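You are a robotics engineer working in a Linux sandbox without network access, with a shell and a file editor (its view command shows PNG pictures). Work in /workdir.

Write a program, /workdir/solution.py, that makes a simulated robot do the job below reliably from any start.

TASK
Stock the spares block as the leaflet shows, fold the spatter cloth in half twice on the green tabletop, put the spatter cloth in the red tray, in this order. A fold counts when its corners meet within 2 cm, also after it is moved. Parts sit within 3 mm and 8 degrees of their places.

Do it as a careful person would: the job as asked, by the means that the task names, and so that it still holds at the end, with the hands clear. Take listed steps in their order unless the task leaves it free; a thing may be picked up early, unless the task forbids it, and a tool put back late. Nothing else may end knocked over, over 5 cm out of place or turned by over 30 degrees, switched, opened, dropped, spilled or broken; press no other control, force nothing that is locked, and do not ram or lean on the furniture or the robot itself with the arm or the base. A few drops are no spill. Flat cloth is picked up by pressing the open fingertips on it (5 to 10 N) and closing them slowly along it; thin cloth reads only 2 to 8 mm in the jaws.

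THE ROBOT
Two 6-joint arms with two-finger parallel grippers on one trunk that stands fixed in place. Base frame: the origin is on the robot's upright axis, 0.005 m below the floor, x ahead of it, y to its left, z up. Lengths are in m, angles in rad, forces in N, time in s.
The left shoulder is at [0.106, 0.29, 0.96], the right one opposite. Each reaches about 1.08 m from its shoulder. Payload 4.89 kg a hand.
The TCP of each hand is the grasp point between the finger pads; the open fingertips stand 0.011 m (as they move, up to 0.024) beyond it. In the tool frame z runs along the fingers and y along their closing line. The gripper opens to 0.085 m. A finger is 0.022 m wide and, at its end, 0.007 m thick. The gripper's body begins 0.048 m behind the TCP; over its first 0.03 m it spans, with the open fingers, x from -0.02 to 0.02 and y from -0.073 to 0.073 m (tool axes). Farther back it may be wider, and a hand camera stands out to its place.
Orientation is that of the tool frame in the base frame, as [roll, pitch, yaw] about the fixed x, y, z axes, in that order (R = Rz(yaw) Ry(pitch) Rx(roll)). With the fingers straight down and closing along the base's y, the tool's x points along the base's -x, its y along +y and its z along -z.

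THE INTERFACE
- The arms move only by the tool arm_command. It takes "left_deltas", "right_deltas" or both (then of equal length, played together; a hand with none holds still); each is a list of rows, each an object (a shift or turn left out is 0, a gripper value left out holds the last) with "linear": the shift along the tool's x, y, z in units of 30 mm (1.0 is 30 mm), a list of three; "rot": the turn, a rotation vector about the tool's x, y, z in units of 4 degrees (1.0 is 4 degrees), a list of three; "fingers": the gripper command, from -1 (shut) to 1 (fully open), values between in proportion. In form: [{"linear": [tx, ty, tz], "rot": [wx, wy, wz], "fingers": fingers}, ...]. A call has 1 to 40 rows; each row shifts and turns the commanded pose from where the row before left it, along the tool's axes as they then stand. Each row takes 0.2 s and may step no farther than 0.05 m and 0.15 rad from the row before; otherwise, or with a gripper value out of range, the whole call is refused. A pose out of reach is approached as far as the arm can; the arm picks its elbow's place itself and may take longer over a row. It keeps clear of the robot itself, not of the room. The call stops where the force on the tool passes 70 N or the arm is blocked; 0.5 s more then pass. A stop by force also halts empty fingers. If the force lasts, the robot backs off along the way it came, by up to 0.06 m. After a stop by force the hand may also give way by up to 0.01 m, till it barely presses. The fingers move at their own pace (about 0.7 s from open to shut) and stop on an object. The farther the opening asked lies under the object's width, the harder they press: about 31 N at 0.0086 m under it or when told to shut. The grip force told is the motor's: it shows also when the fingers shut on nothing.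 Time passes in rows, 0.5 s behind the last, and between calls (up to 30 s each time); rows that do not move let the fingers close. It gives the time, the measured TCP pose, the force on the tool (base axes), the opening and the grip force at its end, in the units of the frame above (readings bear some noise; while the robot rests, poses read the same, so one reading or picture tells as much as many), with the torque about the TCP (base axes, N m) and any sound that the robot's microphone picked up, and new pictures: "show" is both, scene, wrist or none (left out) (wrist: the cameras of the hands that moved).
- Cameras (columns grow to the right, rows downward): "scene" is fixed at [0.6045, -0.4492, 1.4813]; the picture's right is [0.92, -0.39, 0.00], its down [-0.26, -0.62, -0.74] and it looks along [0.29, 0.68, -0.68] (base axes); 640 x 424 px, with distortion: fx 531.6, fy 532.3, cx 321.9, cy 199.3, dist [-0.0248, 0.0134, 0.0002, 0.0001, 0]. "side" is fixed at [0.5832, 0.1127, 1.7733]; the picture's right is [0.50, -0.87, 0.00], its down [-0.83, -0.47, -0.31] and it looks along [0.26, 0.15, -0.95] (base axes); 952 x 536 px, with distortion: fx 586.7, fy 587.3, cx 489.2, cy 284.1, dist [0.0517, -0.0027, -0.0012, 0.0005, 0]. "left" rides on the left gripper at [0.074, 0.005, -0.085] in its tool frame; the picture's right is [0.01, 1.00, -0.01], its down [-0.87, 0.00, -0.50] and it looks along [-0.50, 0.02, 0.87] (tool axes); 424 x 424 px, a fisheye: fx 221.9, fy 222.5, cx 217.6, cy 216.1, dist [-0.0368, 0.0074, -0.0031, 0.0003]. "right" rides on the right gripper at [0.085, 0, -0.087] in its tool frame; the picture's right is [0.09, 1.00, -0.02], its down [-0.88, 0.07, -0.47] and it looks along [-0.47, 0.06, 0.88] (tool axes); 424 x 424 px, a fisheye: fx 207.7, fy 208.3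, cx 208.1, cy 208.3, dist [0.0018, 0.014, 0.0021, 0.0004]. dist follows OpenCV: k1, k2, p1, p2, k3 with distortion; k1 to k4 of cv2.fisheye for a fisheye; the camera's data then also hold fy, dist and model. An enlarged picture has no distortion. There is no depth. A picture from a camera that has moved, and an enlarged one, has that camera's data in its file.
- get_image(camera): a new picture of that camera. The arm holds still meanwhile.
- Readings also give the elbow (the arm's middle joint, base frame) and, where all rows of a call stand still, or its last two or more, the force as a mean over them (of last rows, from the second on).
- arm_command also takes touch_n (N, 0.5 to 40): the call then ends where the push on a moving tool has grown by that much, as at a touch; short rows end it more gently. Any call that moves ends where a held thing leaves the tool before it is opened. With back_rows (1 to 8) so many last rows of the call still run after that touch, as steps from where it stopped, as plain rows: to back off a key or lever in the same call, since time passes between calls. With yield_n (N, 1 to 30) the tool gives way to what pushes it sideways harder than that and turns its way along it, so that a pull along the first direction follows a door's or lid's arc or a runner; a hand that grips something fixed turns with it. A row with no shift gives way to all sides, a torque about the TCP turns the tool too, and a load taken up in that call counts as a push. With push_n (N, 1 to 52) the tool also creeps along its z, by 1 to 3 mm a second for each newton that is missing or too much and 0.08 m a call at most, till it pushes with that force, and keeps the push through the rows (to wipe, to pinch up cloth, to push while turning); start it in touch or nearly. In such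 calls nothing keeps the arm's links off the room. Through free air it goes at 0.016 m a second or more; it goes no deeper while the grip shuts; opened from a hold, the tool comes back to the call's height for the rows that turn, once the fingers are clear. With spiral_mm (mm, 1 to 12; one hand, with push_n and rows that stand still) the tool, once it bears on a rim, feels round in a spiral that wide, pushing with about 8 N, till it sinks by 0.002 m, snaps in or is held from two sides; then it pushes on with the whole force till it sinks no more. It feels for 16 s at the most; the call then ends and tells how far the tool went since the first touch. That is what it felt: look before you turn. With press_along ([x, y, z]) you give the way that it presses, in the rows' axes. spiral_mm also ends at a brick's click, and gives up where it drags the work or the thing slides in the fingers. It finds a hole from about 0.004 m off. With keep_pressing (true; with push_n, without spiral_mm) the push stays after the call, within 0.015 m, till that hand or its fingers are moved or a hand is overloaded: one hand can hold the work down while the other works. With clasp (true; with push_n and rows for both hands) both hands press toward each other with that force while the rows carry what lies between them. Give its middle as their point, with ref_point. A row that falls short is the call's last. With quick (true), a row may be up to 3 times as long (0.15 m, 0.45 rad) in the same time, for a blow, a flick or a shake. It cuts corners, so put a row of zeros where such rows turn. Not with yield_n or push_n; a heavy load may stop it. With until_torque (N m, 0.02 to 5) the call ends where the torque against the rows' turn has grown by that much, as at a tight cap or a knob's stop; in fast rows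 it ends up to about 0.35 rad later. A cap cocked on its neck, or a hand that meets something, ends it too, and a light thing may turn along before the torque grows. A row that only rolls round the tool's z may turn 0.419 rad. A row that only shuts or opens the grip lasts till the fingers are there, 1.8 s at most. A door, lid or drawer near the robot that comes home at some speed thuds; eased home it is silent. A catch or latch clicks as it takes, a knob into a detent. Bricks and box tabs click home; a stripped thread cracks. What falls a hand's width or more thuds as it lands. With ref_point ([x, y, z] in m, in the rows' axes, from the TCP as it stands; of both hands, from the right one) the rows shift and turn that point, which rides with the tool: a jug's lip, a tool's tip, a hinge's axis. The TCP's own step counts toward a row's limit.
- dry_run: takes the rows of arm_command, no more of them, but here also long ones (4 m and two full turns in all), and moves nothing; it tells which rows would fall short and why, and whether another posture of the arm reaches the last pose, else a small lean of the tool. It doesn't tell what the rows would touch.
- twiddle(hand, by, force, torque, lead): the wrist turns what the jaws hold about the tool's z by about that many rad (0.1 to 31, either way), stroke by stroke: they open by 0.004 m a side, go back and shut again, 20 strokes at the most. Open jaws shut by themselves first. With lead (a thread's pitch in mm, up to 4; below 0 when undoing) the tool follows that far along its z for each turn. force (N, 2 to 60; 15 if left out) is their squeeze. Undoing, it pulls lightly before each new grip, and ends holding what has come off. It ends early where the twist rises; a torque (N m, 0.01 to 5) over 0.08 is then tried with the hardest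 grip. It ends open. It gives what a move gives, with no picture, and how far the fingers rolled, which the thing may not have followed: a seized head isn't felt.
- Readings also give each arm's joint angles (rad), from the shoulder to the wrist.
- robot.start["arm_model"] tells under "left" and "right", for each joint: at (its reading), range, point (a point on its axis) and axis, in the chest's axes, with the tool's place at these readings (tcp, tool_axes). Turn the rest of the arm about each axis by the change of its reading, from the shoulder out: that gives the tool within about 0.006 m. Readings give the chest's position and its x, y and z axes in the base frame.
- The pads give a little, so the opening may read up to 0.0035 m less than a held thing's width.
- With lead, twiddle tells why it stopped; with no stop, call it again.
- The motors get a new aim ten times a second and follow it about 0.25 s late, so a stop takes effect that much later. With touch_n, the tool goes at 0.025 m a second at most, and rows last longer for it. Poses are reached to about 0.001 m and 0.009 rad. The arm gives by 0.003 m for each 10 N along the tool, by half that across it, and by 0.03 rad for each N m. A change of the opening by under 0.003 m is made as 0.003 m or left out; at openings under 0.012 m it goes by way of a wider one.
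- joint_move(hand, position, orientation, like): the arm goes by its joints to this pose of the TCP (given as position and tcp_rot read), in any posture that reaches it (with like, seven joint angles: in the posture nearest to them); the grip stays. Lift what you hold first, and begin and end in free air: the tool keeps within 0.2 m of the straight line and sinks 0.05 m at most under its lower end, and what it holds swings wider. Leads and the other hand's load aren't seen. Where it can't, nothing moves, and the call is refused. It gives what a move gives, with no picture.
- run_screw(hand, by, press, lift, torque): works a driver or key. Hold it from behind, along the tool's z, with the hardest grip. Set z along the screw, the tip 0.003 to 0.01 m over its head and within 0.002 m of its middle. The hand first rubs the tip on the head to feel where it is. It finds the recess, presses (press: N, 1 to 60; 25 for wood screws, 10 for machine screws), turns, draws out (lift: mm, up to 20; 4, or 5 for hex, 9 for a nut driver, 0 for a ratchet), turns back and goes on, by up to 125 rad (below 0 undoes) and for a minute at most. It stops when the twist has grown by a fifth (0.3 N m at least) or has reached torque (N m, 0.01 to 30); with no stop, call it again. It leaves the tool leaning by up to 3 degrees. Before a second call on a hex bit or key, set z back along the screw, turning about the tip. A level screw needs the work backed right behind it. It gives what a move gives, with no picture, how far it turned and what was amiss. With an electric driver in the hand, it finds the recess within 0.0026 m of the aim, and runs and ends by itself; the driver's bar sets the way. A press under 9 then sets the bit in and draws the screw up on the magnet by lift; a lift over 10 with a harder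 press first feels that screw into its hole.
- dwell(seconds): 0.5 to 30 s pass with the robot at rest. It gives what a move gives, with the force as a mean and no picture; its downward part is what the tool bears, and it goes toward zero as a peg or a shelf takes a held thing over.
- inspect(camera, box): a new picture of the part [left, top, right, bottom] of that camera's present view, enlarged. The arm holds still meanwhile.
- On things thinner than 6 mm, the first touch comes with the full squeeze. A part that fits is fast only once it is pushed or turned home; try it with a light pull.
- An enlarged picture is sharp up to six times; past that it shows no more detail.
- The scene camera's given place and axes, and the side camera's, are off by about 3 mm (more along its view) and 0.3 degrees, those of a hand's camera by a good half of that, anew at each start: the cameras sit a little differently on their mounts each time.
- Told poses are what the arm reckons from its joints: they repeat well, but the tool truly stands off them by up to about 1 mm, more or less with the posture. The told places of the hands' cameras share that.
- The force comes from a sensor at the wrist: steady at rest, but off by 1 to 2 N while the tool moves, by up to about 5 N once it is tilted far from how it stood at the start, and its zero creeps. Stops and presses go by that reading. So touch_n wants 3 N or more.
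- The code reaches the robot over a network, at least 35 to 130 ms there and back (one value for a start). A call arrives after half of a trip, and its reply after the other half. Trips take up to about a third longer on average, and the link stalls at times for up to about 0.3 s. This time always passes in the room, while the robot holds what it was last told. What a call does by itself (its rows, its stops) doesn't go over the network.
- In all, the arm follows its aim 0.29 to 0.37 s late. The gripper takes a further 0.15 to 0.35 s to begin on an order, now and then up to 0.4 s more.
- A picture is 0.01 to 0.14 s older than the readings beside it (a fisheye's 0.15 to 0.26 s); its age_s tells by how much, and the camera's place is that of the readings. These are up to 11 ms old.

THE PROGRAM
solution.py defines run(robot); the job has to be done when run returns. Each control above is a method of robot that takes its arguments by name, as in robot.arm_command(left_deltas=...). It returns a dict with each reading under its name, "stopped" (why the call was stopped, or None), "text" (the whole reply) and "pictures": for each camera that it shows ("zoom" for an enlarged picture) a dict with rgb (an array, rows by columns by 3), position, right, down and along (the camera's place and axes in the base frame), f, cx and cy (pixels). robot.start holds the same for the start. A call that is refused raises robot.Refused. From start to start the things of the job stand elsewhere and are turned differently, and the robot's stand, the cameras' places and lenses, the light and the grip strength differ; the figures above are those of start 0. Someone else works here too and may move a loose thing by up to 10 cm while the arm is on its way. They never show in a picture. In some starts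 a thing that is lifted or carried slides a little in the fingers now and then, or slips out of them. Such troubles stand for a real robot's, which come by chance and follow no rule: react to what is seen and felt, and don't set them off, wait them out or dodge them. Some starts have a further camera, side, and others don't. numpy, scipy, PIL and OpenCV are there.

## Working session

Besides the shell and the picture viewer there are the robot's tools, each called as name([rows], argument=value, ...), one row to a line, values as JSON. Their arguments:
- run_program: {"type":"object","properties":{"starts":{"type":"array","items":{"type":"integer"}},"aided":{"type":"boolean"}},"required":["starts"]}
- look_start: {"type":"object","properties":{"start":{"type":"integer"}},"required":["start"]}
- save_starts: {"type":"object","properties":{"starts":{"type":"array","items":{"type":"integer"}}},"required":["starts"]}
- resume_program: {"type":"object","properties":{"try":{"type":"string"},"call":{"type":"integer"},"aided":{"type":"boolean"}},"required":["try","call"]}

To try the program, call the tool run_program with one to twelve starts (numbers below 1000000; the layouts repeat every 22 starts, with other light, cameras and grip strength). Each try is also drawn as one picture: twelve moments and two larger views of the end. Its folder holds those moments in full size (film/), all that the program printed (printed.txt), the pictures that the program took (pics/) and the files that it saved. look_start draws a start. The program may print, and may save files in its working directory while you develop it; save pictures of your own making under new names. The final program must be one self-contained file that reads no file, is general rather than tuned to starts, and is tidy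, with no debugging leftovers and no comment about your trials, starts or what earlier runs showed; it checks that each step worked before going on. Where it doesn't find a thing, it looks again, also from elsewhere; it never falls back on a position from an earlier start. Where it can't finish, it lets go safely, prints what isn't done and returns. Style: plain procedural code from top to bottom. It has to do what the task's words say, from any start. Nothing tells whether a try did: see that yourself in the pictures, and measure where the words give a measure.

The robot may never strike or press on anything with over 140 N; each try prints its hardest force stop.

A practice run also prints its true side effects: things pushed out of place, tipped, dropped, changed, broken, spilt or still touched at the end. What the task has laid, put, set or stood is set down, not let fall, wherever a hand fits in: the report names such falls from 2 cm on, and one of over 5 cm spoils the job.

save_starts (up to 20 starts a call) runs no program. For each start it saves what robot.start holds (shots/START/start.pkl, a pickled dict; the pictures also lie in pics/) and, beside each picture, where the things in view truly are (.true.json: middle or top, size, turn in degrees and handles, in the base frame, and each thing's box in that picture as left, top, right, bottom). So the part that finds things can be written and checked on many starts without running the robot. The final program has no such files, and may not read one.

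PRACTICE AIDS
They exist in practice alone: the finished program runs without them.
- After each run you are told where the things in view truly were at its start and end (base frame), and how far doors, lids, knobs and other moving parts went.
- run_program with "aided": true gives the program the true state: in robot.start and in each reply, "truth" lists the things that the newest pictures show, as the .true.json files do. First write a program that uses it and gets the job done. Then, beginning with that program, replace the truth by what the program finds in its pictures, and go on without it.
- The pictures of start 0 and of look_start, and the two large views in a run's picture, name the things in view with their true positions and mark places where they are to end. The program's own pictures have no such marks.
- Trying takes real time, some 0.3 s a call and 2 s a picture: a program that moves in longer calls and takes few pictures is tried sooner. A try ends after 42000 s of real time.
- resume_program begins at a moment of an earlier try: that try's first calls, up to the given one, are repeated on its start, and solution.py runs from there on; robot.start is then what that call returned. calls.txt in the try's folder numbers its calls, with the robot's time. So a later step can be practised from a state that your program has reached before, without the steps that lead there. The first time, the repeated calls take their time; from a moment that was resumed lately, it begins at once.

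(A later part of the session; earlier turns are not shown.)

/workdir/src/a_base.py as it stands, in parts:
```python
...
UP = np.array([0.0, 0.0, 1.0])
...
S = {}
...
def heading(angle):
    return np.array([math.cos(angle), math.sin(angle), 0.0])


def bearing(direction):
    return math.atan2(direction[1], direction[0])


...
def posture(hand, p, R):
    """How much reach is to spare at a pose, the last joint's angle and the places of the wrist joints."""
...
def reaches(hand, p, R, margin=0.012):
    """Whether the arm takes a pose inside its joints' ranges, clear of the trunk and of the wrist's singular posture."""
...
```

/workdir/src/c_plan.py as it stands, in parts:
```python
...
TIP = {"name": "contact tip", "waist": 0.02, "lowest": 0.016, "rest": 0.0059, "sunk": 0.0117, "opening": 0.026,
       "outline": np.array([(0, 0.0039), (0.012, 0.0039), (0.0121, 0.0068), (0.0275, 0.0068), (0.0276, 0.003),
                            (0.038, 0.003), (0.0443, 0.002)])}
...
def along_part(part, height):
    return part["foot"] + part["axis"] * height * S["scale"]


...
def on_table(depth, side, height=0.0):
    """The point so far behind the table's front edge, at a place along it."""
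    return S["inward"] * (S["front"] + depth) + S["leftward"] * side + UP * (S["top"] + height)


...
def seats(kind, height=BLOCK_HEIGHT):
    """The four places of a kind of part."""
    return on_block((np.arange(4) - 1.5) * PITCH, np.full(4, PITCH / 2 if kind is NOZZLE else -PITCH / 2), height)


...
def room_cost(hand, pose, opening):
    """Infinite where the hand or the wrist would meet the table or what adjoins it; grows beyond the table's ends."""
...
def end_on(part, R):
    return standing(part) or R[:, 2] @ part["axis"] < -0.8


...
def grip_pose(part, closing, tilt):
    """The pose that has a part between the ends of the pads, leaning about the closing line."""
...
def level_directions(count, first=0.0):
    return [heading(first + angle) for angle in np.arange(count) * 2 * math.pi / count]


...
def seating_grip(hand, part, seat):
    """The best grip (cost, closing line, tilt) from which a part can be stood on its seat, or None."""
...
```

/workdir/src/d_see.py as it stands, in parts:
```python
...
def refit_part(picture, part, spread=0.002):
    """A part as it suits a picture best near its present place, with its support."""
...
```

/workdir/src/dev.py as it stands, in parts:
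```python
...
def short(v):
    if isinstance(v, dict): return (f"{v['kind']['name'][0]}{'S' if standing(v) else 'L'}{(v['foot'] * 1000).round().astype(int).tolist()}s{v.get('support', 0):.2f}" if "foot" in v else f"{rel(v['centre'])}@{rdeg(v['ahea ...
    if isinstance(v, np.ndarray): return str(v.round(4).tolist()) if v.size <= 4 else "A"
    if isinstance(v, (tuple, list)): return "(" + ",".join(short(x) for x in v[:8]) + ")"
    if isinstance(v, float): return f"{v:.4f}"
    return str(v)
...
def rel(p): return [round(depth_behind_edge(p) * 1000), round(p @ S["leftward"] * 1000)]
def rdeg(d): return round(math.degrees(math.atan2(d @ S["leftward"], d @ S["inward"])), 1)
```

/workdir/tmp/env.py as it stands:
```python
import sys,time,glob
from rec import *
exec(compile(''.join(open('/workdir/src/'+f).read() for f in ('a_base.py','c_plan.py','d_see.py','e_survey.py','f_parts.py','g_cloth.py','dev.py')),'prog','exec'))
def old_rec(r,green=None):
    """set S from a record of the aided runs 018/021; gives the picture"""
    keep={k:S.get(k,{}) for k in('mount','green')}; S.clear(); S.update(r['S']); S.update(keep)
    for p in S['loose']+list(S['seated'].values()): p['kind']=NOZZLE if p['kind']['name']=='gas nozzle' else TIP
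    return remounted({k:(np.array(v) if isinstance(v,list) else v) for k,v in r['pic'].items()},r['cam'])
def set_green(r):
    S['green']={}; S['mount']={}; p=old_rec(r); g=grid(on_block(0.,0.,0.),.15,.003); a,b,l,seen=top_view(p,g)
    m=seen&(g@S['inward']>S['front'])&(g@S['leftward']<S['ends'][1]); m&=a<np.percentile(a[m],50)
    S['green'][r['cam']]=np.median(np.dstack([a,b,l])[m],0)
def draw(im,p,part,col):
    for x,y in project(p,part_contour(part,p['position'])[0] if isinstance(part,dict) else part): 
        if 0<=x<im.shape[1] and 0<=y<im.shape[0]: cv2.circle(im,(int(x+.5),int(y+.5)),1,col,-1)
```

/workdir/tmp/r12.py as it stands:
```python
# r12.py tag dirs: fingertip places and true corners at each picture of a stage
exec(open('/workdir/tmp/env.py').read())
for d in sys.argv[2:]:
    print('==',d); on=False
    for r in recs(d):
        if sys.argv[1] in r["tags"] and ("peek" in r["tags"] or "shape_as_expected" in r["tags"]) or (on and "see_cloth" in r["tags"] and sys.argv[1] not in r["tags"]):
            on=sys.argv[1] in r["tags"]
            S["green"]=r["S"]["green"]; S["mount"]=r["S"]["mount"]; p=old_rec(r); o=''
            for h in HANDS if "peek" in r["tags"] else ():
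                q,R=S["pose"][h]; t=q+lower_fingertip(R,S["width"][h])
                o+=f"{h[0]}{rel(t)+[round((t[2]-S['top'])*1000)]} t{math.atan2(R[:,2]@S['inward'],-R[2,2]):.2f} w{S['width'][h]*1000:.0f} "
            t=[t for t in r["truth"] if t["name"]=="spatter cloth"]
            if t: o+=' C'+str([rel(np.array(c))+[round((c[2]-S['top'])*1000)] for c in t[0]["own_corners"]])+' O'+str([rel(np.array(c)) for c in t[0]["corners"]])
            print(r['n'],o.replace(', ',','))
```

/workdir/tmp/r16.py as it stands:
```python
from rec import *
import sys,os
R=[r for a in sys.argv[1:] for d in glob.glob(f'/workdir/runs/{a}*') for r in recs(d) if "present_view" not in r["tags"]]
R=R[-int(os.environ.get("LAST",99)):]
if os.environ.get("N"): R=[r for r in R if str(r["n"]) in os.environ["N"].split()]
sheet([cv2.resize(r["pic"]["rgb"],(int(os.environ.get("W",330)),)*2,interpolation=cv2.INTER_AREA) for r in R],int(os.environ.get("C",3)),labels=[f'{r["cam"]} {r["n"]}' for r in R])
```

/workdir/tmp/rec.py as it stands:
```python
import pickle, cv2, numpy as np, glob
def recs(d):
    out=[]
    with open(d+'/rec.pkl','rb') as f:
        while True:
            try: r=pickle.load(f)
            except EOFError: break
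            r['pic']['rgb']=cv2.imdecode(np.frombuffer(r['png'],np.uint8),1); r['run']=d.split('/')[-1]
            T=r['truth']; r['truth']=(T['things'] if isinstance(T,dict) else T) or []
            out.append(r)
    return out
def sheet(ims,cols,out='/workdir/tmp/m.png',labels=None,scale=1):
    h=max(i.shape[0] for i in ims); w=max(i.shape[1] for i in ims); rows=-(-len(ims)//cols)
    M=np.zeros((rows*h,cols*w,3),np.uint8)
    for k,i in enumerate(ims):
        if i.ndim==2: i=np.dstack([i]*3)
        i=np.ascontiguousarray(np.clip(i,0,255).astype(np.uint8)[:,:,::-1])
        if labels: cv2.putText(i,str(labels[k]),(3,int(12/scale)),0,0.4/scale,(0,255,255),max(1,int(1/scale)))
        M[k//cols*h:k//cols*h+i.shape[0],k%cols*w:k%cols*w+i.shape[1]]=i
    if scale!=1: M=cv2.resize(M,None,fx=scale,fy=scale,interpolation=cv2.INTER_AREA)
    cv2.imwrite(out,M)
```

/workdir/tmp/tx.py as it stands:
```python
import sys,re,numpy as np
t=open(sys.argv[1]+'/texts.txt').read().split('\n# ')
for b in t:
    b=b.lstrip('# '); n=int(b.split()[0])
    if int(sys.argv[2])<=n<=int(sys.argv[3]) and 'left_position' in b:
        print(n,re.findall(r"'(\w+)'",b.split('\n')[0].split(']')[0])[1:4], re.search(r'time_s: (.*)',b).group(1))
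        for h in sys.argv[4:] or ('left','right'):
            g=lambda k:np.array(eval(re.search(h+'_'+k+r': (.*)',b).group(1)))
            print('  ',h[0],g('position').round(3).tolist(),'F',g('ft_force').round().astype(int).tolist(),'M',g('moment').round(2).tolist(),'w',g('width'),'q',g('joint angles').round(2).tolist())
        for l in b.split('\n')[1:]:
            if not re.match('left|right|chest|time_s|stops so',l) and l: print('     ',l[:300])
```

run_program(starts=[153,154,155,156,159,163,130,146], aided=true)

```text
start 153: the program ran to its end; ended at 553 s after 261 calls; force stops 0; side effects: none; picture: runs/062_start153/film.png
truly, at the start (base frame, m): spares block middle [0.836, -0.181, 0.755], turned -157.0 degrees; gas nozzle middle [0.841, -0.101, 0.757], turned -178.0 degrees; contact tip middle [0.743, -0.232, 0.738], turned 34.0 degrees; gas nozzle middle [0.699, -0.195, 0.757], turned -89.0 degrees; contact tip middle [0.687, -0.25, 0.738], turned 32.0 degrees; gas nozzle middle [0.903, -0.068, 0.757], turned -58.0 degrees; contact tip middle [0.808, -0.277, 0.738], turned 31.0 degrees; gas nozzle middle [0.992, -0.159, 0.757], turned -89.0 degrees; contact tip middle [0.748, -0.311, 0.738], turned 66.0 degrees; spatter cloth middle [0.721, -0.525, 0.733], its own corners [[0.735, -0.324, 0.733], [0.52, -0.501, 0.734], [0.719, -0.717, 0.733], [0.905, -0.558, 0.733]], 98% lying open; green tabletop top [0.462, -0.828, 0.732], turned -140.0 degrees; red tray top [0.963, -0.398, 0.736], turned -129.0 degrees; blue work t-shirt middle [0.321, -0.707, 0.754], its own corners (two of the hem, then the upper outer ends) [[0.521, -0.637, 0.733], [0.364, -0.668, 0.733], [0.369, -0.817, 0.744], [0.467, -0.684, 0.748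]], the middle of its top edge [0.207, -0.822, 0.773], 23% lying open
truly, at the end (base frame, m): spares block middle [0.836, -0.181, 0.755], turned -157.0 degrees; gas nozzle middle [0.863, -0.191, 0.78], turned -97.0 degrees; contact tip middle [0.847, -0.154, 0.765], turned 50.0 degrees; gas nozzle middle [0.825, -0.207, 0.78], turned -74.0 degrees; contact tip middle [0.772, -0.186, 0.765], turned 12.0 degrees; gas nozzle middle [0.788, -0.223, 0.78], turned -53.0 degrees; contact tip middle [0.885, -0.139, 0.765], turned 1.0 degrees; gas nozzle middle [0.901, -0.175, 0.78], turned -73.0 degrees; contact tip middle [0.81, -0.17, 0.765], turned 13.0 degrees; spatter cloth middle [0.955, -0.397, 0.739], its own corners [[0.874, -0.421, 0.74], [0.873, -0.421, 0.738], [0.868, -0.414, 0.737], [0.868, -0.411, 0.74]], 27% lying open; green tabletop top [0.462, -0.828, 0.732], turned -140.0 degrees; red tray top [0.963, -0.398, 0.736], turned -129.0 degrees

start 154: the program ran to its end; ended at 527 s after 269 calls; force stops 0; side effects: none; picture: runs/062_start154/film.png
truly, at the start (base frame, m): spares block middle [0.783, 0.428, 0.768], turned -89.0 degrees; gas nozzle middle [0.697, 0.427, 0.77], turned 29.0 degrees; contact tip middle [0.712, 0.316, 0.751], turned 72.0 degrees; gas nozzle middle [0.663, 0.437, 0.77], turned 27.0 degrees; contact tip middle [0.703, 0.269, 0.751], turned 111.0 degrees; gas nozzle middle [0.666, 0.379, 0.77], turned 136.0 degrees; contact tip middle [0.897, 0.223, 0.751], turned 66.0 degrees; gas nozzle middle [0.701, 0.361, 0.77], turned 2.0 degrees; contact tip middle [0.778, 0.238, 0.751], turned 54.0 degrees; spatter cloth middle [0.795, 0.078, 0.746], its own corners [[0.662, 0.23, 0.746], [0.636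, -0.047, 0.747], [0.929, -0.059, 0.746], [0.948, 0.185, 0.746]], 96% lying open; green tabletop top [0.943, -0.329, 0.745], turned -93.0 degrees; red tray top [0.978, 0.371, 0.749], turned -94.0 degrees; black paint tin middle [0.504, 0.686, 0.805], turned 22.0 degrees; water bottle middle [0.869, 0.695, 0.881], turned -29.0 degrees; flanged bronze bush middle [0.641, 0.8, 0.757], turned 42.0 degrees
truly, at the end (base frame, m): spares block middle [0.783, 0.428, 0.768], turned -89.0 degrees; gas nozzle middle [0.801, 0.49, 0.794], turned -16.0 degrees; contact tip middle [0.764, 0.366, 0.779], turned 74.0 degrees; gas nozzle middle [0.802, 0.449, 0.794], turned 118.0 degrees; contact tip middle [0.762, 0.448, 0.779], turned 148.0 degrees; gas nozzle middle [0.803, 0.408, 0.794], turned 159.0 degrees; contact tip middle [0.762, 0.407, 0.779], turned 75.0 degrees; gas nozzle middle [0.804, 0.367, 0.794], turned 41.0 degrees; contact tip middle [0.76, 0.489, 0.779], turned 149.0 degrees; spatter cloth middle [0.971, 0.359, 0.754], its own corners [[0.893, 0.313, 0.751], [0.902, 0.3, 0.751], [0.907, 0.304, 0.754], [0.905, 0.307, 0.75]], 27% lying open; green tabletop top [0.943, -0.329, 0.745], turned -93.0 degrees; red tray top [0.978, 0.371, 0.749], turned -94.0 degrees; black paint tin middle [0.504, 0.686, 0.805], turned 22.0 degrees

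start 155: the program ran to its end; ended at 558 s after 264 calls; force stops 0; side effects: none; picture: runs/062_start155/film.png
truly, at the start (base frame, m): spares block middle [0.92, 0.102, 0.768], turned 63.0 degrees; gas nozzle middle [0.85, -0.041, 0.771], turned -51.0 degrees; contact tip middle [0.79, -0.091, 0.75], turned 45.0 degrees; gas nozzle middle [0.801, -0.019, 0.771], turned 28.0 degrees; contact tip middle [0.754, -0.118, 0.75], turned 52.0 degrees; gas nozzle middle [0.665, -0.146, 0.771], turned -169.0 degrees; contact tip middle [0.852, -0.124, 0.75], turned 57.0 degrees; gas nozzle middle [0.918, -0.035, 0.771], turned 39.0 degrees; contact tip middle [0.832, -0.169, 0.75], turned 55.0 degrees; spatter cloth middle [0.768, -0.36, 0.746], its own corners [[0.753, -0.158, 0.745], [0.565, -0.365, 0.746], [0.793, -0.55, 0.745], [0.955, -0.365, 0.745]], 97% lying open; green tabletop top [0.611, -0.715, 0.744], turned -129.0 degrees; red tray top [1.023, -0.207, 0.748], turned -134.0 degrees; blue work t-shirt middle [0.449, -0.623, 0.767], its own corners (two of the hem, then the upper outer ends) [[0.631, -0.516, 0.745], [0.484, -0.577, 0.745], [0.518, -0.722, 0.756], [0.587, -0.572, 0.76]], the middle of its top edge [0.359, -0.759, 0.785], 23% lying open
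truly, at the end (base frame, m): spares block middle [0.92, 0.102, 0.768], turned 63.0 degrees; gas nozzle middle [0.93, 0.169, 0.795], turned 22.0 degrees; contact tip middle [0.968, 0.15, 0.779], turned 134.0 degrees; gas nozzle middle [0.89, 0.093, 0.795], turned 87.0 degrees; contact tip middle [0.929, 0.074, 0.779], turned 93.0 degrees; gas nozzle middle [0.871, 0.054, 0.795], turned -80.0 degrees; contact tip middle [0.949, 0.112, 0.779], turned 134.0 degrees; gas nozzle middle [0.91, 0.131, 0.795], turned 126.0 degrees; contact tip middle [0.909, 0.035, 0.779], turned 60.0 degrees; spatter cloth middle [1.008, -0.203, 0.752], its own corners [[0.92, -0.207, 0.752], [0.918, -0.216, 0.751], [0.924, -0.212, 0.749], [0.924, -0.204, 0.754]], 25% lying open; green tabletop top [0.611, -0.715, 0.744], turned -129.0 degrees; red tray top [1.023, -0.207, 0.748], turned -134.0 degrees; blue work t-shirt middle [0.449, -0.623, 0.767], its own corners (two of the hem, then the upper outer ends) [[0.631, -0.516, 0.745], [0.484, -0.577, 0.745], [0.518, -0.722, 0.756], [0.587, -0.572, 0.76]], the middle of its top edge [0.359, -0.759, 0.785], 23% lying open

start 156: the program ran to its end; ended at 540 s after 260 calls; force stops 0; side effects: none; picture: runs/062_start156/film.png
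truly, at the start (base frame, m): spares block middle [0.831, -0.123, 0.756], turned -128.0 degrees; gas nozzle middle [0.589, -0.283, 0.759], turned -60.0 degrees; contact tip middle [0.715, -0.18, 0.739], turned 61.0 degrees; gas nozzle middle [0.776, -0.064, 0.759], turned -110.0 degrees; contact tip middle [0.688, -0.205, 0.739], turned 43.0 degrees; gas nozzle middle [0.828, -0.01, 0.759], turned 2.0 degrees; contact tip middle [0.762, -0.225, 0.739], turned 40.0 degrees; gas nozzle middle [0.734, -0.132, 0.759], turned 159.0 degrees; contact tip middle [0.752, -0.295, 0.739], turned 43.0 degrees; spatter cloth middle [0.696, -0.425, 0.735], its own corners [[0.673, -0.226, 0.734], [0.494, -0.437, 0.736], [0.729, -0.614, 0.734], [0.883, -0.421, 0.734]], 97% lying open; green tabletop top [0.562, -0.831, 0.734], turned -128.0 degrees; red tray top [0.971, -0.263, 0.738], turned -135.0 degrees; short steel tube middle [0.713, 0.196, 0.794], turned -109.0 degrees; blue work t-shirt middle [0.399, -0.742, 0.756], its own corners (two of the hem, then the upper outer ends) [[0.579, -0.632, 0.735], [0.433, -0.695, 0.735], [0.469, -0.839, 0.746], [0.536, -0.689, 0.75]], the middle of its top edge [0.311, -0.879, 0.774], 23% lying open; water bottle middle [0.911, 0.138, 0.869], turned 82.0 degrees
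truly, at the end (base frame, m): spares block middle [0.831, -0.123, 0.756], turned -128.0 degrees; gas nozzle middle [0.809, -0.184, 0.782], turned -23.0 degrees; contact tip middle [0.827, -0.095, 0.767], turned 49.0 degrees; gas nozzle middle [0.834, -0.153, 0.782], turned -51.0 degrees; contact tip middle [0.777, -0.159, 0.767], turned 45.0 degrees; gas nozzle middle [0.859, -0.12, 0.782], turned 76.0 degrees; contact tip middle [0.852, -0.062, 0.767], turned 32.0 degrees; gas nozzle middle [0.885, -0.088, 0.782], turned -139.0 degrees; contact tip middle [0.802, -0.127, 0.767], turned 106.0 degrees; spatter cloth middle [0.963, -0.258, 0.743], its own corners [[0.875, -0.26, 0.742], [0.874, -0.271, 0.743], [0.876, -0.264, 0.74], [0.879, -0.256, 0.747]], 26% lying open; green tabletop top [0.562, -0.831, 0.734], turned -128.0 degrees; red tray top [0.971, -0.263, 0.738], turned -135.0 degrees; round frame foot middle [0.667, 0.486, 0.753], turned 18.0 degrees

start 159: the program ran to its end; ended at 564 s after 268 calls; force stops 0; side effects: none; picture: runs/062_start159/film.png
truly, at the start (base frame, m): spares block middle [0.815, -0.185, 0.763], turned -122.0 degrees; gas nozzle middle [0.789, -0.11, 0.765], turned 91.0 degrees; contact tip middle [0.711, -0.198, 0.746], turned 51.0 degrees; gas nozzle middle [0.618, -0.265, 0.765], turned -103.0 degrees; contact tip middle [0.67, -0.249, 0.746], turned 45.0 degrees; gas nozzle middle [0.732, -0.149, 0.765], turned 32.0 degrees; contact tip middle [0.738, -0.267, 0.746], turned 60.0 degrees; gas nozzle middle [0.584, -0.312, 0.765], turned -107.0 degrees; contact tip middle [0.737, -0.34, 0.746], turned 65.0 degrees; spatter cloth middle [0.688, -0.517, 0.742], its own corners [[0.649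, -0.318, 0.741], [0.488, -0.546, 0.742], [0.736, -0.702, 0.741], [0.875, -0.5, 0.741]], 97% lying open; green tabletop top [0.519, -0.874, 0.74], turned -131.0 degrees; red tray top [0.951, -0.359, 0.744], turned -126.0 degrees; degreaser spray bottle middle [0.82, 0.174, 0.853], turned 65.0 degrees; blue work t-shirt middle [0.36, -0.778, 0.763], its own corners (two of the hem, then the upper outer ends) [[0.545, -0.676, 0.742], [0.396, -0.732, 0.741], [0.426, -0.878, 0.753], [0.5, -0.731, 0.756]], the middle of its top edge [0.266, -0.911, 0.781], 23% lying open
truly, at the end (base frame, m): spares block middle [0.815, -0.185, 0.763], turned -122.0 degrees; gas nozzle middle [0.864, -0.143, 0.788], turned 140.0 degrees; contact tip middle [0.787, -0.191, 0.773], turned 47.0 degrees; gas nozzle middle [0.821, -0.213, 0.788], turned -68.0 degrees; contact tip middle [0.766, -0.225, 0.773], turned 91.0 degrees; gas nozzle middle [0.843, -0.178, 0.788], turned 67.0 degrees; contact tip middle [0.83, -0.122, 0.773], turned 30.0 degrees; gas nozzle middle [0.8, -0.247, 0.788], turned -67.0 degrees; contact tip middle [0.808, -0.156, 0.773], turned 46.0 degrees; spatter cloth middle [0.94, -0.361, 0.748], its own corners [[0.849, -0.374, 0.749], [0.848, -0.379, 0.749], [0.854, -0.382, 0.746], [0.854, -0.37, 0.751]], 26% lying open; green tabletop top [0.519, -0.874, 0.74], turned -131.0 degrees; red tray top [0.951, -0.359, 0.744], turned -126.0 degrees; round frame foot middle [0.701, 0.438, 0.761], turned 10.0 degrees

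start 163: the program ran to its end; ended at 715 s after 335 calls; force stops 1, the hardest at 84 N; side effects: none; picture: runs/062_start163/film.png
truly, at the start (base frame, m): spares block middle [0.899, -0.182, 0.76], turned -134.0 degrees; gas nozzle middle [0.821, -0.11, 0.762], turned 23.0 degrees; contact tip middle [0.731, -0.196, 0.742], turned 43.0 degrees; gas nozzle middle [0.85, -0.063, 0.762], turned -108.0 degrees; contact tip middle [0.717, -0.257, 0.742], turned 46.0 degrees; gas nozzle middle [0.677, -0.228, 0.762], turned -113.0 degrees; contact tip middle [0.806, -0.259, 0.742], turned 46.0 degrees; gas nozzle middle [0.779, -0.188, 0.762], turned -153.0 degrees; contact tip middle [0.77, -0.327, 0.742], turned 48.0 degrees; spatter cloth middle [0.677, -0.47, 0.737], its own corners [[0.688, -0.268, 0.737], [0.475, -0.448, 0.738], [0.677, -0.661, 0.737], [0.861, -0.5, 0.737]], 97% lying open; green tabletop top [0.492, -0.818, 0.736], turned -137.0 degrees; red tray top [0.955, -0.365, 0.74], turned -136.0 degrees; blue work t-shirt middle [0.346, -0.704, 0.758], its own corners (two of the hem, then the upper outer ends) [[0.541, -0.624, 0.737], [0.386, -0.663, 0.737], [0.399, -0.811, 0.748], [0.49, -0.674, 0.752]], the middle of its top edge [0.236, -0.824, 0.777], 23% lying open
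truly, at the end (base frame, m): spares block middle [0.9, -0.182, 0.76], turned -134.0 degrees; gas nozzle middle [0.929, -0.181, 0.787], turned 15.0 degrees; contact tip middle [0.869, -0.183, 0.771], turned 44.0 degrees; gas nozzle middle [0.9, -0.211, 0.787], turned -106.0 degrees; contact tip middle [0.84, -0.213, 0.771], turned 45.0 degrees; gas nozzle middle [0.87, -0.242, 0.787], turned -98.0 degrees; contact tip middle [0.929, -0.121, 0.771], turned 29.0 degrees; gas nozzle middle [0.959, -0.151, 0.787], turned -51.0 degrees; contact tip middle [0.899, -0.152, 0.771], turned 28.0 degrees; spatter cloth middle [0.934, -0.36, 0.745], its own corners [[0.846, -0.36, 0.741], [0.847, -0.382, 0.748], [0.852, -0.375, 0.744], [0.846, -0.346, 0.745]], 28% lying open; green tabletop top [0.492, -0.818, 0.736], turned -137.0 degrees; red tray top [0.955, -0.365, 0.74], turned -136.0 degrees

start 130: the program ran to its end; ended at 683 s after 357 calls; force stops 0; side effects: none; picture: runs/062_start130/film.png
truly, at the start (base frame, m): spares block middle [0.898, -0.146, 0.767], turned -116.0 degrees; gas nozzle middle [0.838, -0.044, 0.769], turned -120.0 degrees; contact tip middle [0.76, -0.191, 0.75], turned 43.0 degrees; gas nozzle middle [0.816, -0.138, 0.769], turned -116.0 degrees; contact tip middle [0.744, -0.296, 0.75], turned 49.0 degrees; gas nozzle middle [0.736, -0.144, 0.769], turned 33.0 degrees; contact tip middle [0.82, -0.242, 0.75], turned 49.0 degrees; gas nozzle middle [0.999, -0.095, 0.769], turned 75.0 degrees; contact tip middle [0.743, -0.239, 0.75], turned 36.0 degrees; spatter cloth middle [0.676, -0.446, 0.746], its own corners [[0.66, -0.245, 0.746], [0.473, -0.451, 0.747], [0.701, -0.636, 0.746], [0.863, -0.451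, 0.746]], 96% lying open; green tabletop top [0.538, -0.833, 0.745], turned -132.0 degrees; red tray top [1.004, -0.313, 0.749], turned -156.0 degrees; blue work t-shirt middle [0.382, -0.733, 0.767], its own corners (two of the hem, then the upper outer ends) [[0.57, -0.636, 0.746], [0.419, -0.688, 0.746], [0.445, -0.835, 0.757], [0.523, -0.69, 0.761]], the middle of its top edge [0.284, -0.862, 0.786], 23% lying open; water bottle middle [0.847, 0.201, 0.881], turned 61.0 degrees
truly, at the end (base frame, m): spares block middle [0.898, -0.146, 0.767], turned -116.0 degrees; gas nozzle middle [0.906, -0.172, 0.791], turned -75.0 degrees; contact tip middle [0.889, -0.12, 0.777], turned 59.0 degrees; gas nozzle middle [0.924, -0.138, 0.791], turned -53.0 degrees; contact tip middle [0.855, -0.19, 0.777], turned 105.0 degrees; gas nozzle middle [0.889, -0.207, 0.791], turned 67.0 degrees; contact tip middle [0.906, -0.085, 0.777], turned 45.0 degrees; gas nozzle middle [0.941, -0.103, 0.791], turned 97.0 degrees; contact tip middle [0.872, -0.155, 0.777], turned 90.0 degrees; spatter cloth middle [0.991, -0.302, 0.755], its own corners [[0.908, -0.268, 0.752], [0.901, -0.284, 0.754], [0.911, -0.278, 0.75], [0.917, -0.266, 0.757]], 27% lying open; green tabletop top [0.538, -0.833, 0.745], turned -132.0 degrees; red tray top [1.004, -0.313, 0.749], turned -156.0 degrees

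start 146: the program ran to its end; ended at 588 s after 294 calls; force stops 0; side effects: none; picture: runs/062_start146/film.png
truly, at the start (base frame, m): spares block middle [0.893, -0.156, 0.762], turned -139.0 degrees; gas nozzle middle [0.739, -0.136, 0.764], turned -36.0 degrees; contact tip middle [0.726, -0.172, 0.744], turned 64.0 degrees; gas nozzle middle [0.777, -0.189, 0.764], turned 74.0 degrees; contact tip middle [0.719, -0.219, 0.744], turned 38.0 degrees; gas nozzle middle [0.835, -0.089, 0.764], turned -65.0 degrees; contact tip middle [0.83, -0.257, 0.744], turned 44.0 degrees; gas nozzle middle [0.781, -0.094, 0.764], turned -75.0 degrees; contact tip middle [0.818, -0.347, 0.744], turned 37.0 degrees; spatter cloth middle [0.717, -0.443, 0.74], its own corners [[0.705, -0.242, 0.739], [0.515, -0.444, 0.74], [0.74, -0.633, 0.739], [0.904, -0.449, 0.739]], 94% lying open; green tabletop top [0.538, -0.827, 0.738], turned -132.0 degrees; red tray top [1.006, -0.31, 0.742], turned -130.0 degrees; blue work t-shirt middle [0.382, -0.726, 0.761], its own corners (two of the hem, then the upper outer ends) [[0.57, -0.63, 0.739], [0.419, -0.682, 0.739], [0.445, -0.829, 0.75], [0.523, -0.684, 0.754]], the middle of its top edge [0.284, -0.856, 0.779], 23% lying open
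truly, at the end (base frame, m): spares block middle [0.893, -0.156, 0.762], turned -139.0 degrees; gas nozzle middle [0.86, -0.213, 0.788], turned -49.0 degrees; contact tip middle [0.832, -0.182, 0.773], turned 30.0 degrees; gas nozzle middle [0.955, -0.131, 0.788], turned 59.0 degrees; contact tip middle [0.864, -0.154, 0.773], turned 28.0 degrees; gas nozzle middle [0.924, -0.158, 0.788], turned -49.0 degrees; contact tip middle [0.927, -0.099, 0.773], turned 48.0 degrees; gas nozzle middle [0.892, -0.185, 0.788], turned -60.0 degrees; contact tip middle [0.895, -0.126, 0.773], turned 30.0 degrees; spatter cloth middle [0.991, -0.31, 0.746], its own corners [[0.898, -0.319, 0.746], [0.903, -0.328, 0.747], [0.91, -0.327, 0.744], [0.906, -0.317, 0.749]], 27% lying open; green tabletop top [0.538, -0.827, 0.738], turned -132.0 degrees; red tray top [1.006, -0.31, 0.742], turned -130.0 degrees
```

```bash
cd /workdir/tmp; python r14.py ../runs/062_* ; python s4.py ../runs/062_*; cat r4.py
```

```text
062_start130 r F1 -15,-1 2,-16 | 16/16 | F2 -9,-11 max 20 | 22 | 24 open 0.27 
      116 198 seat_part (right,cL[771, -175, 750]s0.61,1) -> False
      146 242 seat_part (right,cL[772, -174, 750]s0.61,1) -> False
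      220 386 seat_part (right,cL[771, -175, 750]s0.61,3) -> False
062_start146 r F1 -12,6 -7,-7 | 13/11 | F2 -2,-10 max 18 | 18 | 15 open 0.27 
      105 192 take (right,cL[815, -79, 744]s0.64,[0.428, 0.9038, 0.0],-1.3300) -> None
      105 192 seat_part (right,cL[815, -79, 744]s0.64,1) -> False
062_start153 r F1 0,-1 7,-9 | 5/12 | F2 2,0 max 11 | 14 | 12 open 0.27 
062_start154 l F1 5,15 -12,5 | 17/14 | F2 -3,6 max 17 | 18 | 17 open 0.27 
      STOP 28 ['move_together', 'move', 'go', 'g'] stopped in row 5 (left hand): the held thing left the tool; the c
      28 45 seat_part (left,gS[701, 361, 745]s0.71,3) -> False
062_start155 r F1 -10,-3 -3,-11 | 11/11 | F2 -3,-3 max 10 | 12 | 14 open 0.25 
062_start156 r F1 -7,-2 3,-13 | 9/13 | F2 -5,-7 max 14 | 15 | 16 open 0.26 
062_start159 r F1 -8,2 -1,-8 | 9/8 | F2 -4,-6 max 12 | 12 | 13 open 0.26 
      STOP 64 ['move_together', 'move', 'go', 'g'] stopped in row 5 (right hand): the held thing left the tool; the 
      64 104 seat_part (right,gS[584, -312, 740]s0.74,3) -> False
062_start163 r F1 -11,-1 1,-13 | 12/14 | F2 -15,-21 max 33 | 40 | 36 open 0.28 
      STOP 30 ['move_together', 'move', 'go', 'g'] stopped in row 7 (right hand): the held thing left the tool; the 
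      30 51 seat_part (right,gS[779, -188, 736]s0.72,0) -> False
      37 65 look_at_part (right,gL[804, -164, 745]s0.65) -> False
      37 65 seat_part (right,gL[804, -164, 745]s0.65,0) -> False
      202 407 look_at_part (right,gL[980, -160, 745]s0.43) -> False
      202 407 seat_part (right,gL[980, -160, 745]s0.43,0) -> False
      STOP 232 ['work_fingers', 'clamp_overhang', 'clamp_overhang', 'fold_first'] stopped in row 3 (right hand): the
      234 clamp [-22, 184] -> None TRUE [[-22,324,-5],[-22,46,-3],[267,59,1],[264,310,1]] top 23 open 0.97 GAP 285 2
130 r b16 t-0.63/0.17 rel seen: Tf  -2,  0 Bf -14, -1 moved   9, -5 tip -26,-20 held Tn  13, 19 z14 END Tn -11, 13 Bn -19,  8
146 r b21 t-0.64/0.22 rel seen: Tf   0,  0 Bf  -6, -8 moved   3, -1 tip -29,-19 held Tn  18, 21 z18 END Tn  -3,  9 Bn  -9,  2
153 r b19 t-0.62/0.28 rel seen: Tf   0,  0 Bf  -5,  4 moved   1,  0 tip -27,-21 held Tn  18, 19 z20 END Tn   3, -2 Bn  -3,  7
154 l b14 t-0.60/-0.53 rel seen: Tf  -1,  0 Bf -15,  2 moved   6, -2 tip -23,-18 held Tn  12, 21 z10 END Tn -11, 11 Bn -12,  4
155 r b19 t-0.62/-0.03 rel seen: Tf  -1,  0 Bf  -8, -4 moved   7, -3 tip -26,-21 held Tn  14, 21 z14 END Tn  -6,  4 Bn  -9,  0
156 r b19 t-0.65/0.11 rel seen: Tf   0, -1 Bf -10,  1 moved   1,  0 tip -28,-19 held Tn  15, 20 z12 END Tn  -9, 10 Bn -12,  6
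159 r b17 t-0.60/0.19 rel seen: Tf   1,  1 Bf  -1, -6 moved   1,  0 tip -25,-19 held Tn  12, 20 z15 END Tn  -3,  4 Bn  -8,  0
163 r b16 t-0.65/0.21 rel seen: Tf   0,  1 Bf -12,  3 moved   7, -6 tip -26,-17 held Tn  15, 19 z12 END Tn -18, 24 Bn -23, 22
# top views of the cloth pictures of runs: r4.py dirs...
exec(open('/workdir/tmp/env.py').read())
import os
ims=[];lab=[]
R0=float(os.environ.get("R",0.13)); SK=int(os.environ.get("SK",0))
for d in sys.argv[1:]:
    last=None;k=0
    for r in recs(d):
        if "see_cloth" in r["tags"]:
            S["green"]=r["S"]["green"]; S["mount"]=r["S"]["mount"]; p=old_rec(r)
            t=[t for t in r["truth"] if t["name"]=="spatter cloth"]
            if not t: continue
            C=np.array(t[0]["own_corners"])
            if last is not None and np.abs(C-last).max()<0.003: continue
            last=C; k+=1
            if k<=SK or k>int(os.environ.get("MX",99)): continue
            c=at_height(np.array(t[0]["corners"]).mean(0),S["top"]+0.004)
            s=np.arange(R0,-R0,-R0/150)
            g=c+s[:,None,None]*S["inward"]+s[None,:,None]*S["leftward"]
            im=sample(p,p["rgb"],g).copy()
            for i,q in enumerate(C):
                e=p["position"]; q=e+(q-e)*(c[2]-e[2])/(q[2]-e[2])
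                cv2.circle(im,(int((R0-(q-c)@S["leftward"])/R0*150),int((R0-(q-c)@S["inward"])/R0*150)),2,[(255,0,0),(0,255,0),(0,0,255),(255,0,255)][i],-1)
            ims.append(im); lab.append(f"{d[-7:]} {r['n']}")
sheet(ims,int(os.environ.get("C",5)),labels=lab,scale=float(os.environ.get("Z",.7)))
```

```bash
cd /workdir/tmp; SK=4 MX=5 C=4 Z=.85 python r4.py ../runs/062_*; python r12.py fold_second ../runs/062_start163 ../runs/062_start130 ../runs/062_start155 | cut -c1-260
```

```text
== ../runs/062_start163
284  C[[-20,137,4],[257,145,5],[244,142,2],[-21,148,-1]] O[[-20,137],[257,145],[251,283],[-21,283]]
291 l[-28,260,109] t-0.09 w2 r[-29,158,111] t-0.08 w2  C[[-25,137,128],[156,154,5],[145,152,2],[-28,148,129]] O[[-25,137],[156,154],[145,293],[-28,283]]
294 l[90,260,71] t0.21 w2 r[92,158,71] t-0.52 w2  C[[102,138,85],[157,154,5],[145,152,2],[100,148,87]] O[[14,138],[157,154],[146,292],[11,284]]
299 l[80,367,200] t0.31 w14 r[132,172,15] t-0.65 w2  C[[146,153,27],[164,160,6],[152,156,2],[143,163,30]] O[[33,129],[164,160],[140,297],[21,277]]
303  C[[146,136,12],[164,160,6],[152,156,3],[141,137,13]] O[[22,130],[146,136],[140,297],[18,277]]
== ../runs/062_start130
306  C[[-21,97,4],[257,103,4],[242,101,1],[-22,112,0]] O[[-21,97],[257,103],[255,242],[-21,244]]
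313 l[-28,225,114] t-0.08 w3 r[-29,119,113] t-0.08 w3  C[[-26,99,132],[149,102,4],[137,103,1],[-30,112,130]] O[[-26,99],[149,102],[147,244],[-26,246]]
316 l[81,226,72] t0.17 w3 r[83,119,72] t-0.52 w3  C[[93,99,87],[149,102,4],[137,103,1],[90,112,87]] O[[6,99],[149,102],[148,243],[9,244]]
321 l[71,337,200] t0.27 w14 r[126,122,14] t-0.63 w3  C[[139,103,28],[158,107,7],[147,107,3],[135,116,29]] O[[25,89],[158,107],[142,249],[14,235]]
325  C[[147,94,1],[158,107,4],[145,107,1],[139,99,7]] O[[17,90],[147,94],[142,249],[9,235]]
== ../runs/062_start155
213  C[[-24,136,-4],[250,137,5],[240,139,2],[-26,146,-8]] O[[-24,136],[250,137],[248,279],[-21,282]]
220 l[-27,255,106] t-0.09 w3 r[-26,159,107] t-0.08 w3  C[[-23,138,126],[151,137,4],[143,141,2],[-26,146,130]] O[[-27,135],[151,137],[151,280],[-23,283]]
223 l[87,255,68] t-0.03 w3 r[90,159,67] t-0.52 w3  C[[102,138,82],[151,137,4],[143,141,2],[101,146,88]] O[[10,134],[151,137],[151,280],[14,280]]
228 l[76,357,200] t0.07 w13 r[128,158,14] t-0.62 w3  C[[141,136,29],[160,139,6],[151,143,3],[141,145,34]] O[[23,126],[160,139],[149,284],[18,272]]
232  C[[154,136,5],[160,139,4],[151,143,2],[150,140,7]] O[[19,125],[160,139],[149,285],[17,272]]
```

View /workdir/tmp/m.png

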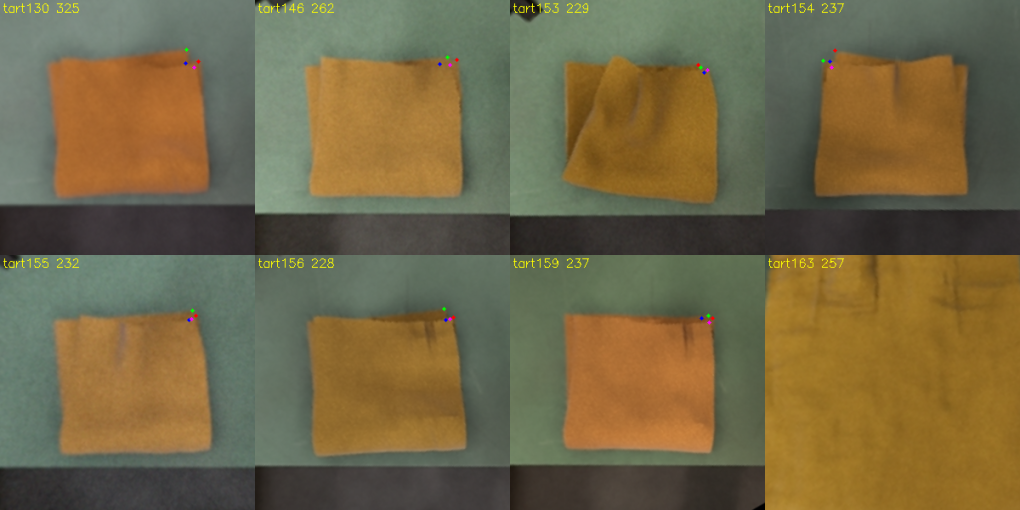

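```bash
cd /workdir/tmp; D=../runs/062_start163; python tx.py $D 229 233 | cut -c1-140 | sed 's/ q \[.*//'; grep -n "feel_edge" $D/texts.txt | cut -c1-20 | tr '\n' ' '; python - <<'EOF'
exec(open('/workdir/tmp/env.py').read())
for d in sorted(glob.glob('/workdir/runs/06[12]_*')):
    R=recs(d); r=[r for r in R if "fold_first" in r["tags"]]
    if not r: continue
    S.update(r[0]["S"]); t=[t for q in R for t in q["truth"] if t["name"]=="green tabletop"][0]
    n=heading(math.radians(t["yaw"]+90)); s=S["cloth"].mean(0)@S["leftward"]
    print(d[-12:],t["yaw"],'edge err',[round((on_table(0,s+k)@n-(n@t["top"]-.35))*1000,1) for k in(.11,-.11)],'top',round((S["top"]-t["top"][2])*1000,1), t.get("size"))
EOF
D=../runs/062_start130;  python tx.py $D 107 116 right | cut -c1-150| sed 's/ q \[.*//'; N="100 104 110 116 140 146" W=260 C=6 python r16.py 062_start130
```

```text
229 ['move_together', 'carry_cloth', 'carry_cloth'] 477.8
   l [0.605, -0.221, 0.741] F [1, 0, -1] M [-0.05, 0.1, -0.01] w 0.0619
   r [0.442, -0.37, 0.741] F [0, -2, 1] M [0.23, 0.05, 0.22] w 0.0623
230 ['move_together', 'carry_cloth', 'carry_cloth'] 479.6
   l [0.611, -0.23, 0.74] F [1, 0, -1] M [-0.02, 0.07, 0.02] w 0.0619
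   r [0.45, -0.379, 0.742] F [-1, -2, 0] M [0.12, -0.03, 0.27] w 0.0623
231 ['work_fingers', 'clamp_overhang', 'clamp_overhang'] 483.7
   l [0.601, -0.215, 0.747] F [1, 0, -1] M [0.02, 0.1, -0.01] w 0.0158
   r [0.445, -0.37, 0.737] F [15, -16, -34] M [-0.38, 0.1, 0.26] w 0.0292
232 ['work_fingers', 'clamp_overhang', 'clamp_overhang'] 484.7
   l [0.6, -0.214, 0.752] F [0, 1, 5] M [-0.11, 0.01, 0.02] w 0.0022
   r [0.445, -0.37, 0.737] F [5, -6, -2] M [0.08, 0.03, 0.21] w 0.0292
      stopped in row 3 (right hand): the force on the tool passed its limit at 84 N (the readings are from after the stop); the commanded po
233 ['work_fingers', 'clamp_overhang', 'clamp_overhang'] 487.2
   l [0.603, -0.217, 0.745] F [1, 0, -1] M [-0.02, 0.11, 0.01] w 0.0202
   r [0.439, -0.365, 0.751] F [-1, -3, 0] M [0.19, -0.04, 0.28] w 0.0194
3044:# 209 arm_comma 3066:# 210 arm_comma 3088:# 211 arm_comma 3110:# 212 arm_comma 3131:# 213 arm_comma 3153:# 214 arm_comma 061_start152 -132.0 edge err [np.float64(3.6), np.float64(2.8)] top -0.1 [1.724, 0.69]
061_start153 -140.0 edge err [np.float64(2.6), np.float64(1.2)] top 0.0 [1.724, 0.69]
061_start154 -93.0 edge err [np.float64(0.7), np.float64(0.8)] top -0.1 [1.724, 0.69]
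061_start155 -129.0 edge err [np.float64(-0.1), np.float64(0.1)] top -0.9 [1.724, 0.69]
061_start157 -96.0 edge err [np.float64(0.2), np.float64(0.7)] top -0.9 [1.724, 0.69]
061_start159 -131.0 edge err [np.float64(-3.0), np.float64(-0.7)] top 0.2 [1.724, 0.69]
061_start163 -137.0 edge err [np.float64(4.4), np.float64(3.0)] top 0.1 [1.724, 0.69]
061_start164 -134.0 edge err [np.float64(4.9), np.float64(2.8)] top -0.3 [1.724, 0.69]
061_start168 -132.0 edge err [np.float64(4.5), np.float64(3.4)] top 0.1 [1.724, 0.69]
062_start130 -132.0 edge err [np.float64(3.9), np.float64(3.1)] top -0.4 [1.724, 0.69]
062_start146 -132.0 edge err [np.float64(4.4), np.float64(3.2)] top 0.0 [1.724, 0.69]
062_start153 -140.0 edge err [np.float64(2.7), np.float64(1.6)] top 0.0 [1.724, 0.69]
062_start154 -93.0 edge err [np.float64(0.7), np.float64(0.8)] top -0.4 [1.724, 0.69]
062_start155 -129.0 edge err [np.float64(-0.3), np.float64(-0.0)] top -0.9 [1.724, 0.69]
062_start156 -128.0 edge err [np.float64(2.0), np.float64(1.6)] top -0.4 [1.724, 0.69]
062_start159 -131.0 edge err [np.float64(-3.1), np.float64(-1.0)] top 0.0 [1.724, 0.69]
062_start163 -137.0 edge err [np.float64(4.4), np.float64(3.0)] top -0.2 [1.724, 0.69]
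107 ['move_together', 'move', 'go'] 185.8
   r [0.754, -0.167, 0.831] F [0, 0, 0] M [0.03, -0.03, -0.01] w 0.0264
109 ['move_together', 'move', 'go'] 187.4
   r [0.754, -0.167, 0.806] F [0, 0, 0] M [0.04, -0.08, 0.05] w 0.0264
110 ['move_together', 'move', 'take'] 189.7
   r [0.754, -0.167, 0.77] F [0, 0, 0] M [0.02, -0.08, 0.01] w 0.0264
111 ['set_fingers', 'take', 'g'] 191.3
   r [0.754, -0.167, 0.77] F [0, 0, 0] M [-0.01, -0.04, 0.01] w 0.0128
112 ['move_together', 'move', 'go'] 192.5
   r [0.754, -0.167, 0.798] F [0, 0, 0] M [-0.03, -0.01, 0.02] w 0.0128
113 ['move_together', 'move', 'set_down'] 195.6
   r [0.755, -0.166, 0.77] F [0, 0, 1] M [0.04, -0.07, 0.04] w 0.0128
      stopped in row 10 (right hand): the force on the tool changed by as much as was asked; the commanded pose now lies on the row's line, as far alo
114 ['set_fingers', 'set_down', 'g'] 197.0
   r [0.755, -0.166, 0.77] F [0, 0, 0] M [0.02, -0.04, 0.03] w 0.0264
115 ['move_together', 'move', 'go'] 198.1
   r [0.753, -0.166, 0.831] F [0, 0, 0] M [0.01, 0.0, 0.02] w 0.0264
```

```bash
cd /workdir/tmp; python tx.py ../runs/062_start146 101 106 right | cut -c1-220; cat > s7.py <<'EOF'
exec(open('/workdir/tmp/env.py').read())
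R=recs('/workdir/runs/062_start130'); r=[r for r in R if r["n"]==116][0]
S["green"]=r["S"]["green"]; S["mount"]=r["S"]["mount"]; p=old_rec(r)
part=min(S["loose"],key=lambda q:np.linalg.norm(q["foot"]-[.771,-.175,.75])); hand="right"; seat=seats(TIP)[1]
print(short(S["loose"]),rel(along_part(part,.02)),rdeg(part["axis"]))
print('planned',short(seating_grip(hand,part,seat)))
seen=refit_part(p,part); print(rel(along_part(seen,.02)),rdeg(seen["axis"])); part.update(seen)
print('seen',short(seating_grip(hand,part,seat)))
for closing in level_directions(4,bearing(part["axis"]))[1::2]:
  for tilt in (1.2,1.33,1.45,-1.2,-1.33,-1.45):
    pose=grip_pose(part,closing,tilt)
    if end_on(part,pose[1]):
        sp,roll,(m,s,f)=posture(hand,*pose)
        print(tilt,'reach',reaches(hand,*pose),reaches(hand,pose[0]+.09*UP,pose[1],.004),'spare %.3f roll %.2f sing %.3f'%(sp,roll,(s-f)@pose[1][:,2]/S["arm"][hand]["offset"]),room_cost(hand,pose,.026),pose[1][:,2]@S["inward"])
EOF
python s7.py
```

```text
101 ['move_together', 'move', 'set_down'] 187.3
   r [0.802, -0.073, 0.768] F [-1, -1, 2] M [0.11, -0.17, -0.06] w 0.0136 q [0.19, 1.29, 0.0, 0.44, 1.31, 1.28, 0.56]
      stopped in row 10 (right hand): the force on the tool changed by as much as was asked; the commanded pose now lies on the row's line, as far along as the tool got
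102 ['set_fingers', 'set_down', 'g'] 188.8
   r [0.802, -0.072, 0.768] F [0, -1, 1] M [0.16, -0.14, -0.07] w 0.0264 q [0.19, 1.29, 0.0, 0.44, 1.31, 1.28, 0.56]
103 ['move_together', 'move', 'go'] 190.0
   r [0.801, -0.072, 0.826] F [0, -1, 0] M [0.09, -0.09, -0.06] w 0.0264 q [0.19, 1.25, 0.0, 0.36, 1.2, 1.28, 0.57]
105 ['move_together', 'move', 'go'] 191.6
   r [0.8, -0.072, 0.903] F [0, 0, 1] M [0.04, -0.06, -0.02] w 0.0264 q [0.19, 1.31, 0.0, 0.05, 0.94, 1.28, 0.57]
106 ['move_together', 'go_high', 'overlook'] 193.8
   r [0.825, -0.203, 1.078] F [0, 0, 0] M [0.04, 0.03, -0.01] w 0.0264 q [0.11, 0.77, 0.0, 0.66, 1.43, 1.57, 0.0]
(cL[731, -222, 750]s0.57,cL[771, -175, 750]s0.60,cL[729, -283, 750]s0.45) [60, 384] -162.8
planned (1.7800,[0.4239, 0.9057, 0.0],-1.3300)
[60, 384] -162.5
seen None
1.2 reach True True spare 0.260 roll -2.75 sing -0.703 inf 0.8890624236152848
1.33 reach True True spare 0.234 roll -2.87 sing -0.740 inf 0.9263683718462606
1.45 reach False False spare 0.206 roll -3.00 sing -0.761 inf 0.9469386327831443
-1.2 reach True True spare 0.260 roll 0.39 sing -0.703 inf 0.8890624236152848
-1.33 reach True True spare 0.234 roll 0.27 sing -0.740 inf 0.9263683718462608
-1.45 reach True True spare 0.206 roll 0.14 sing -0.761 inf 0.9469386327831445
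```

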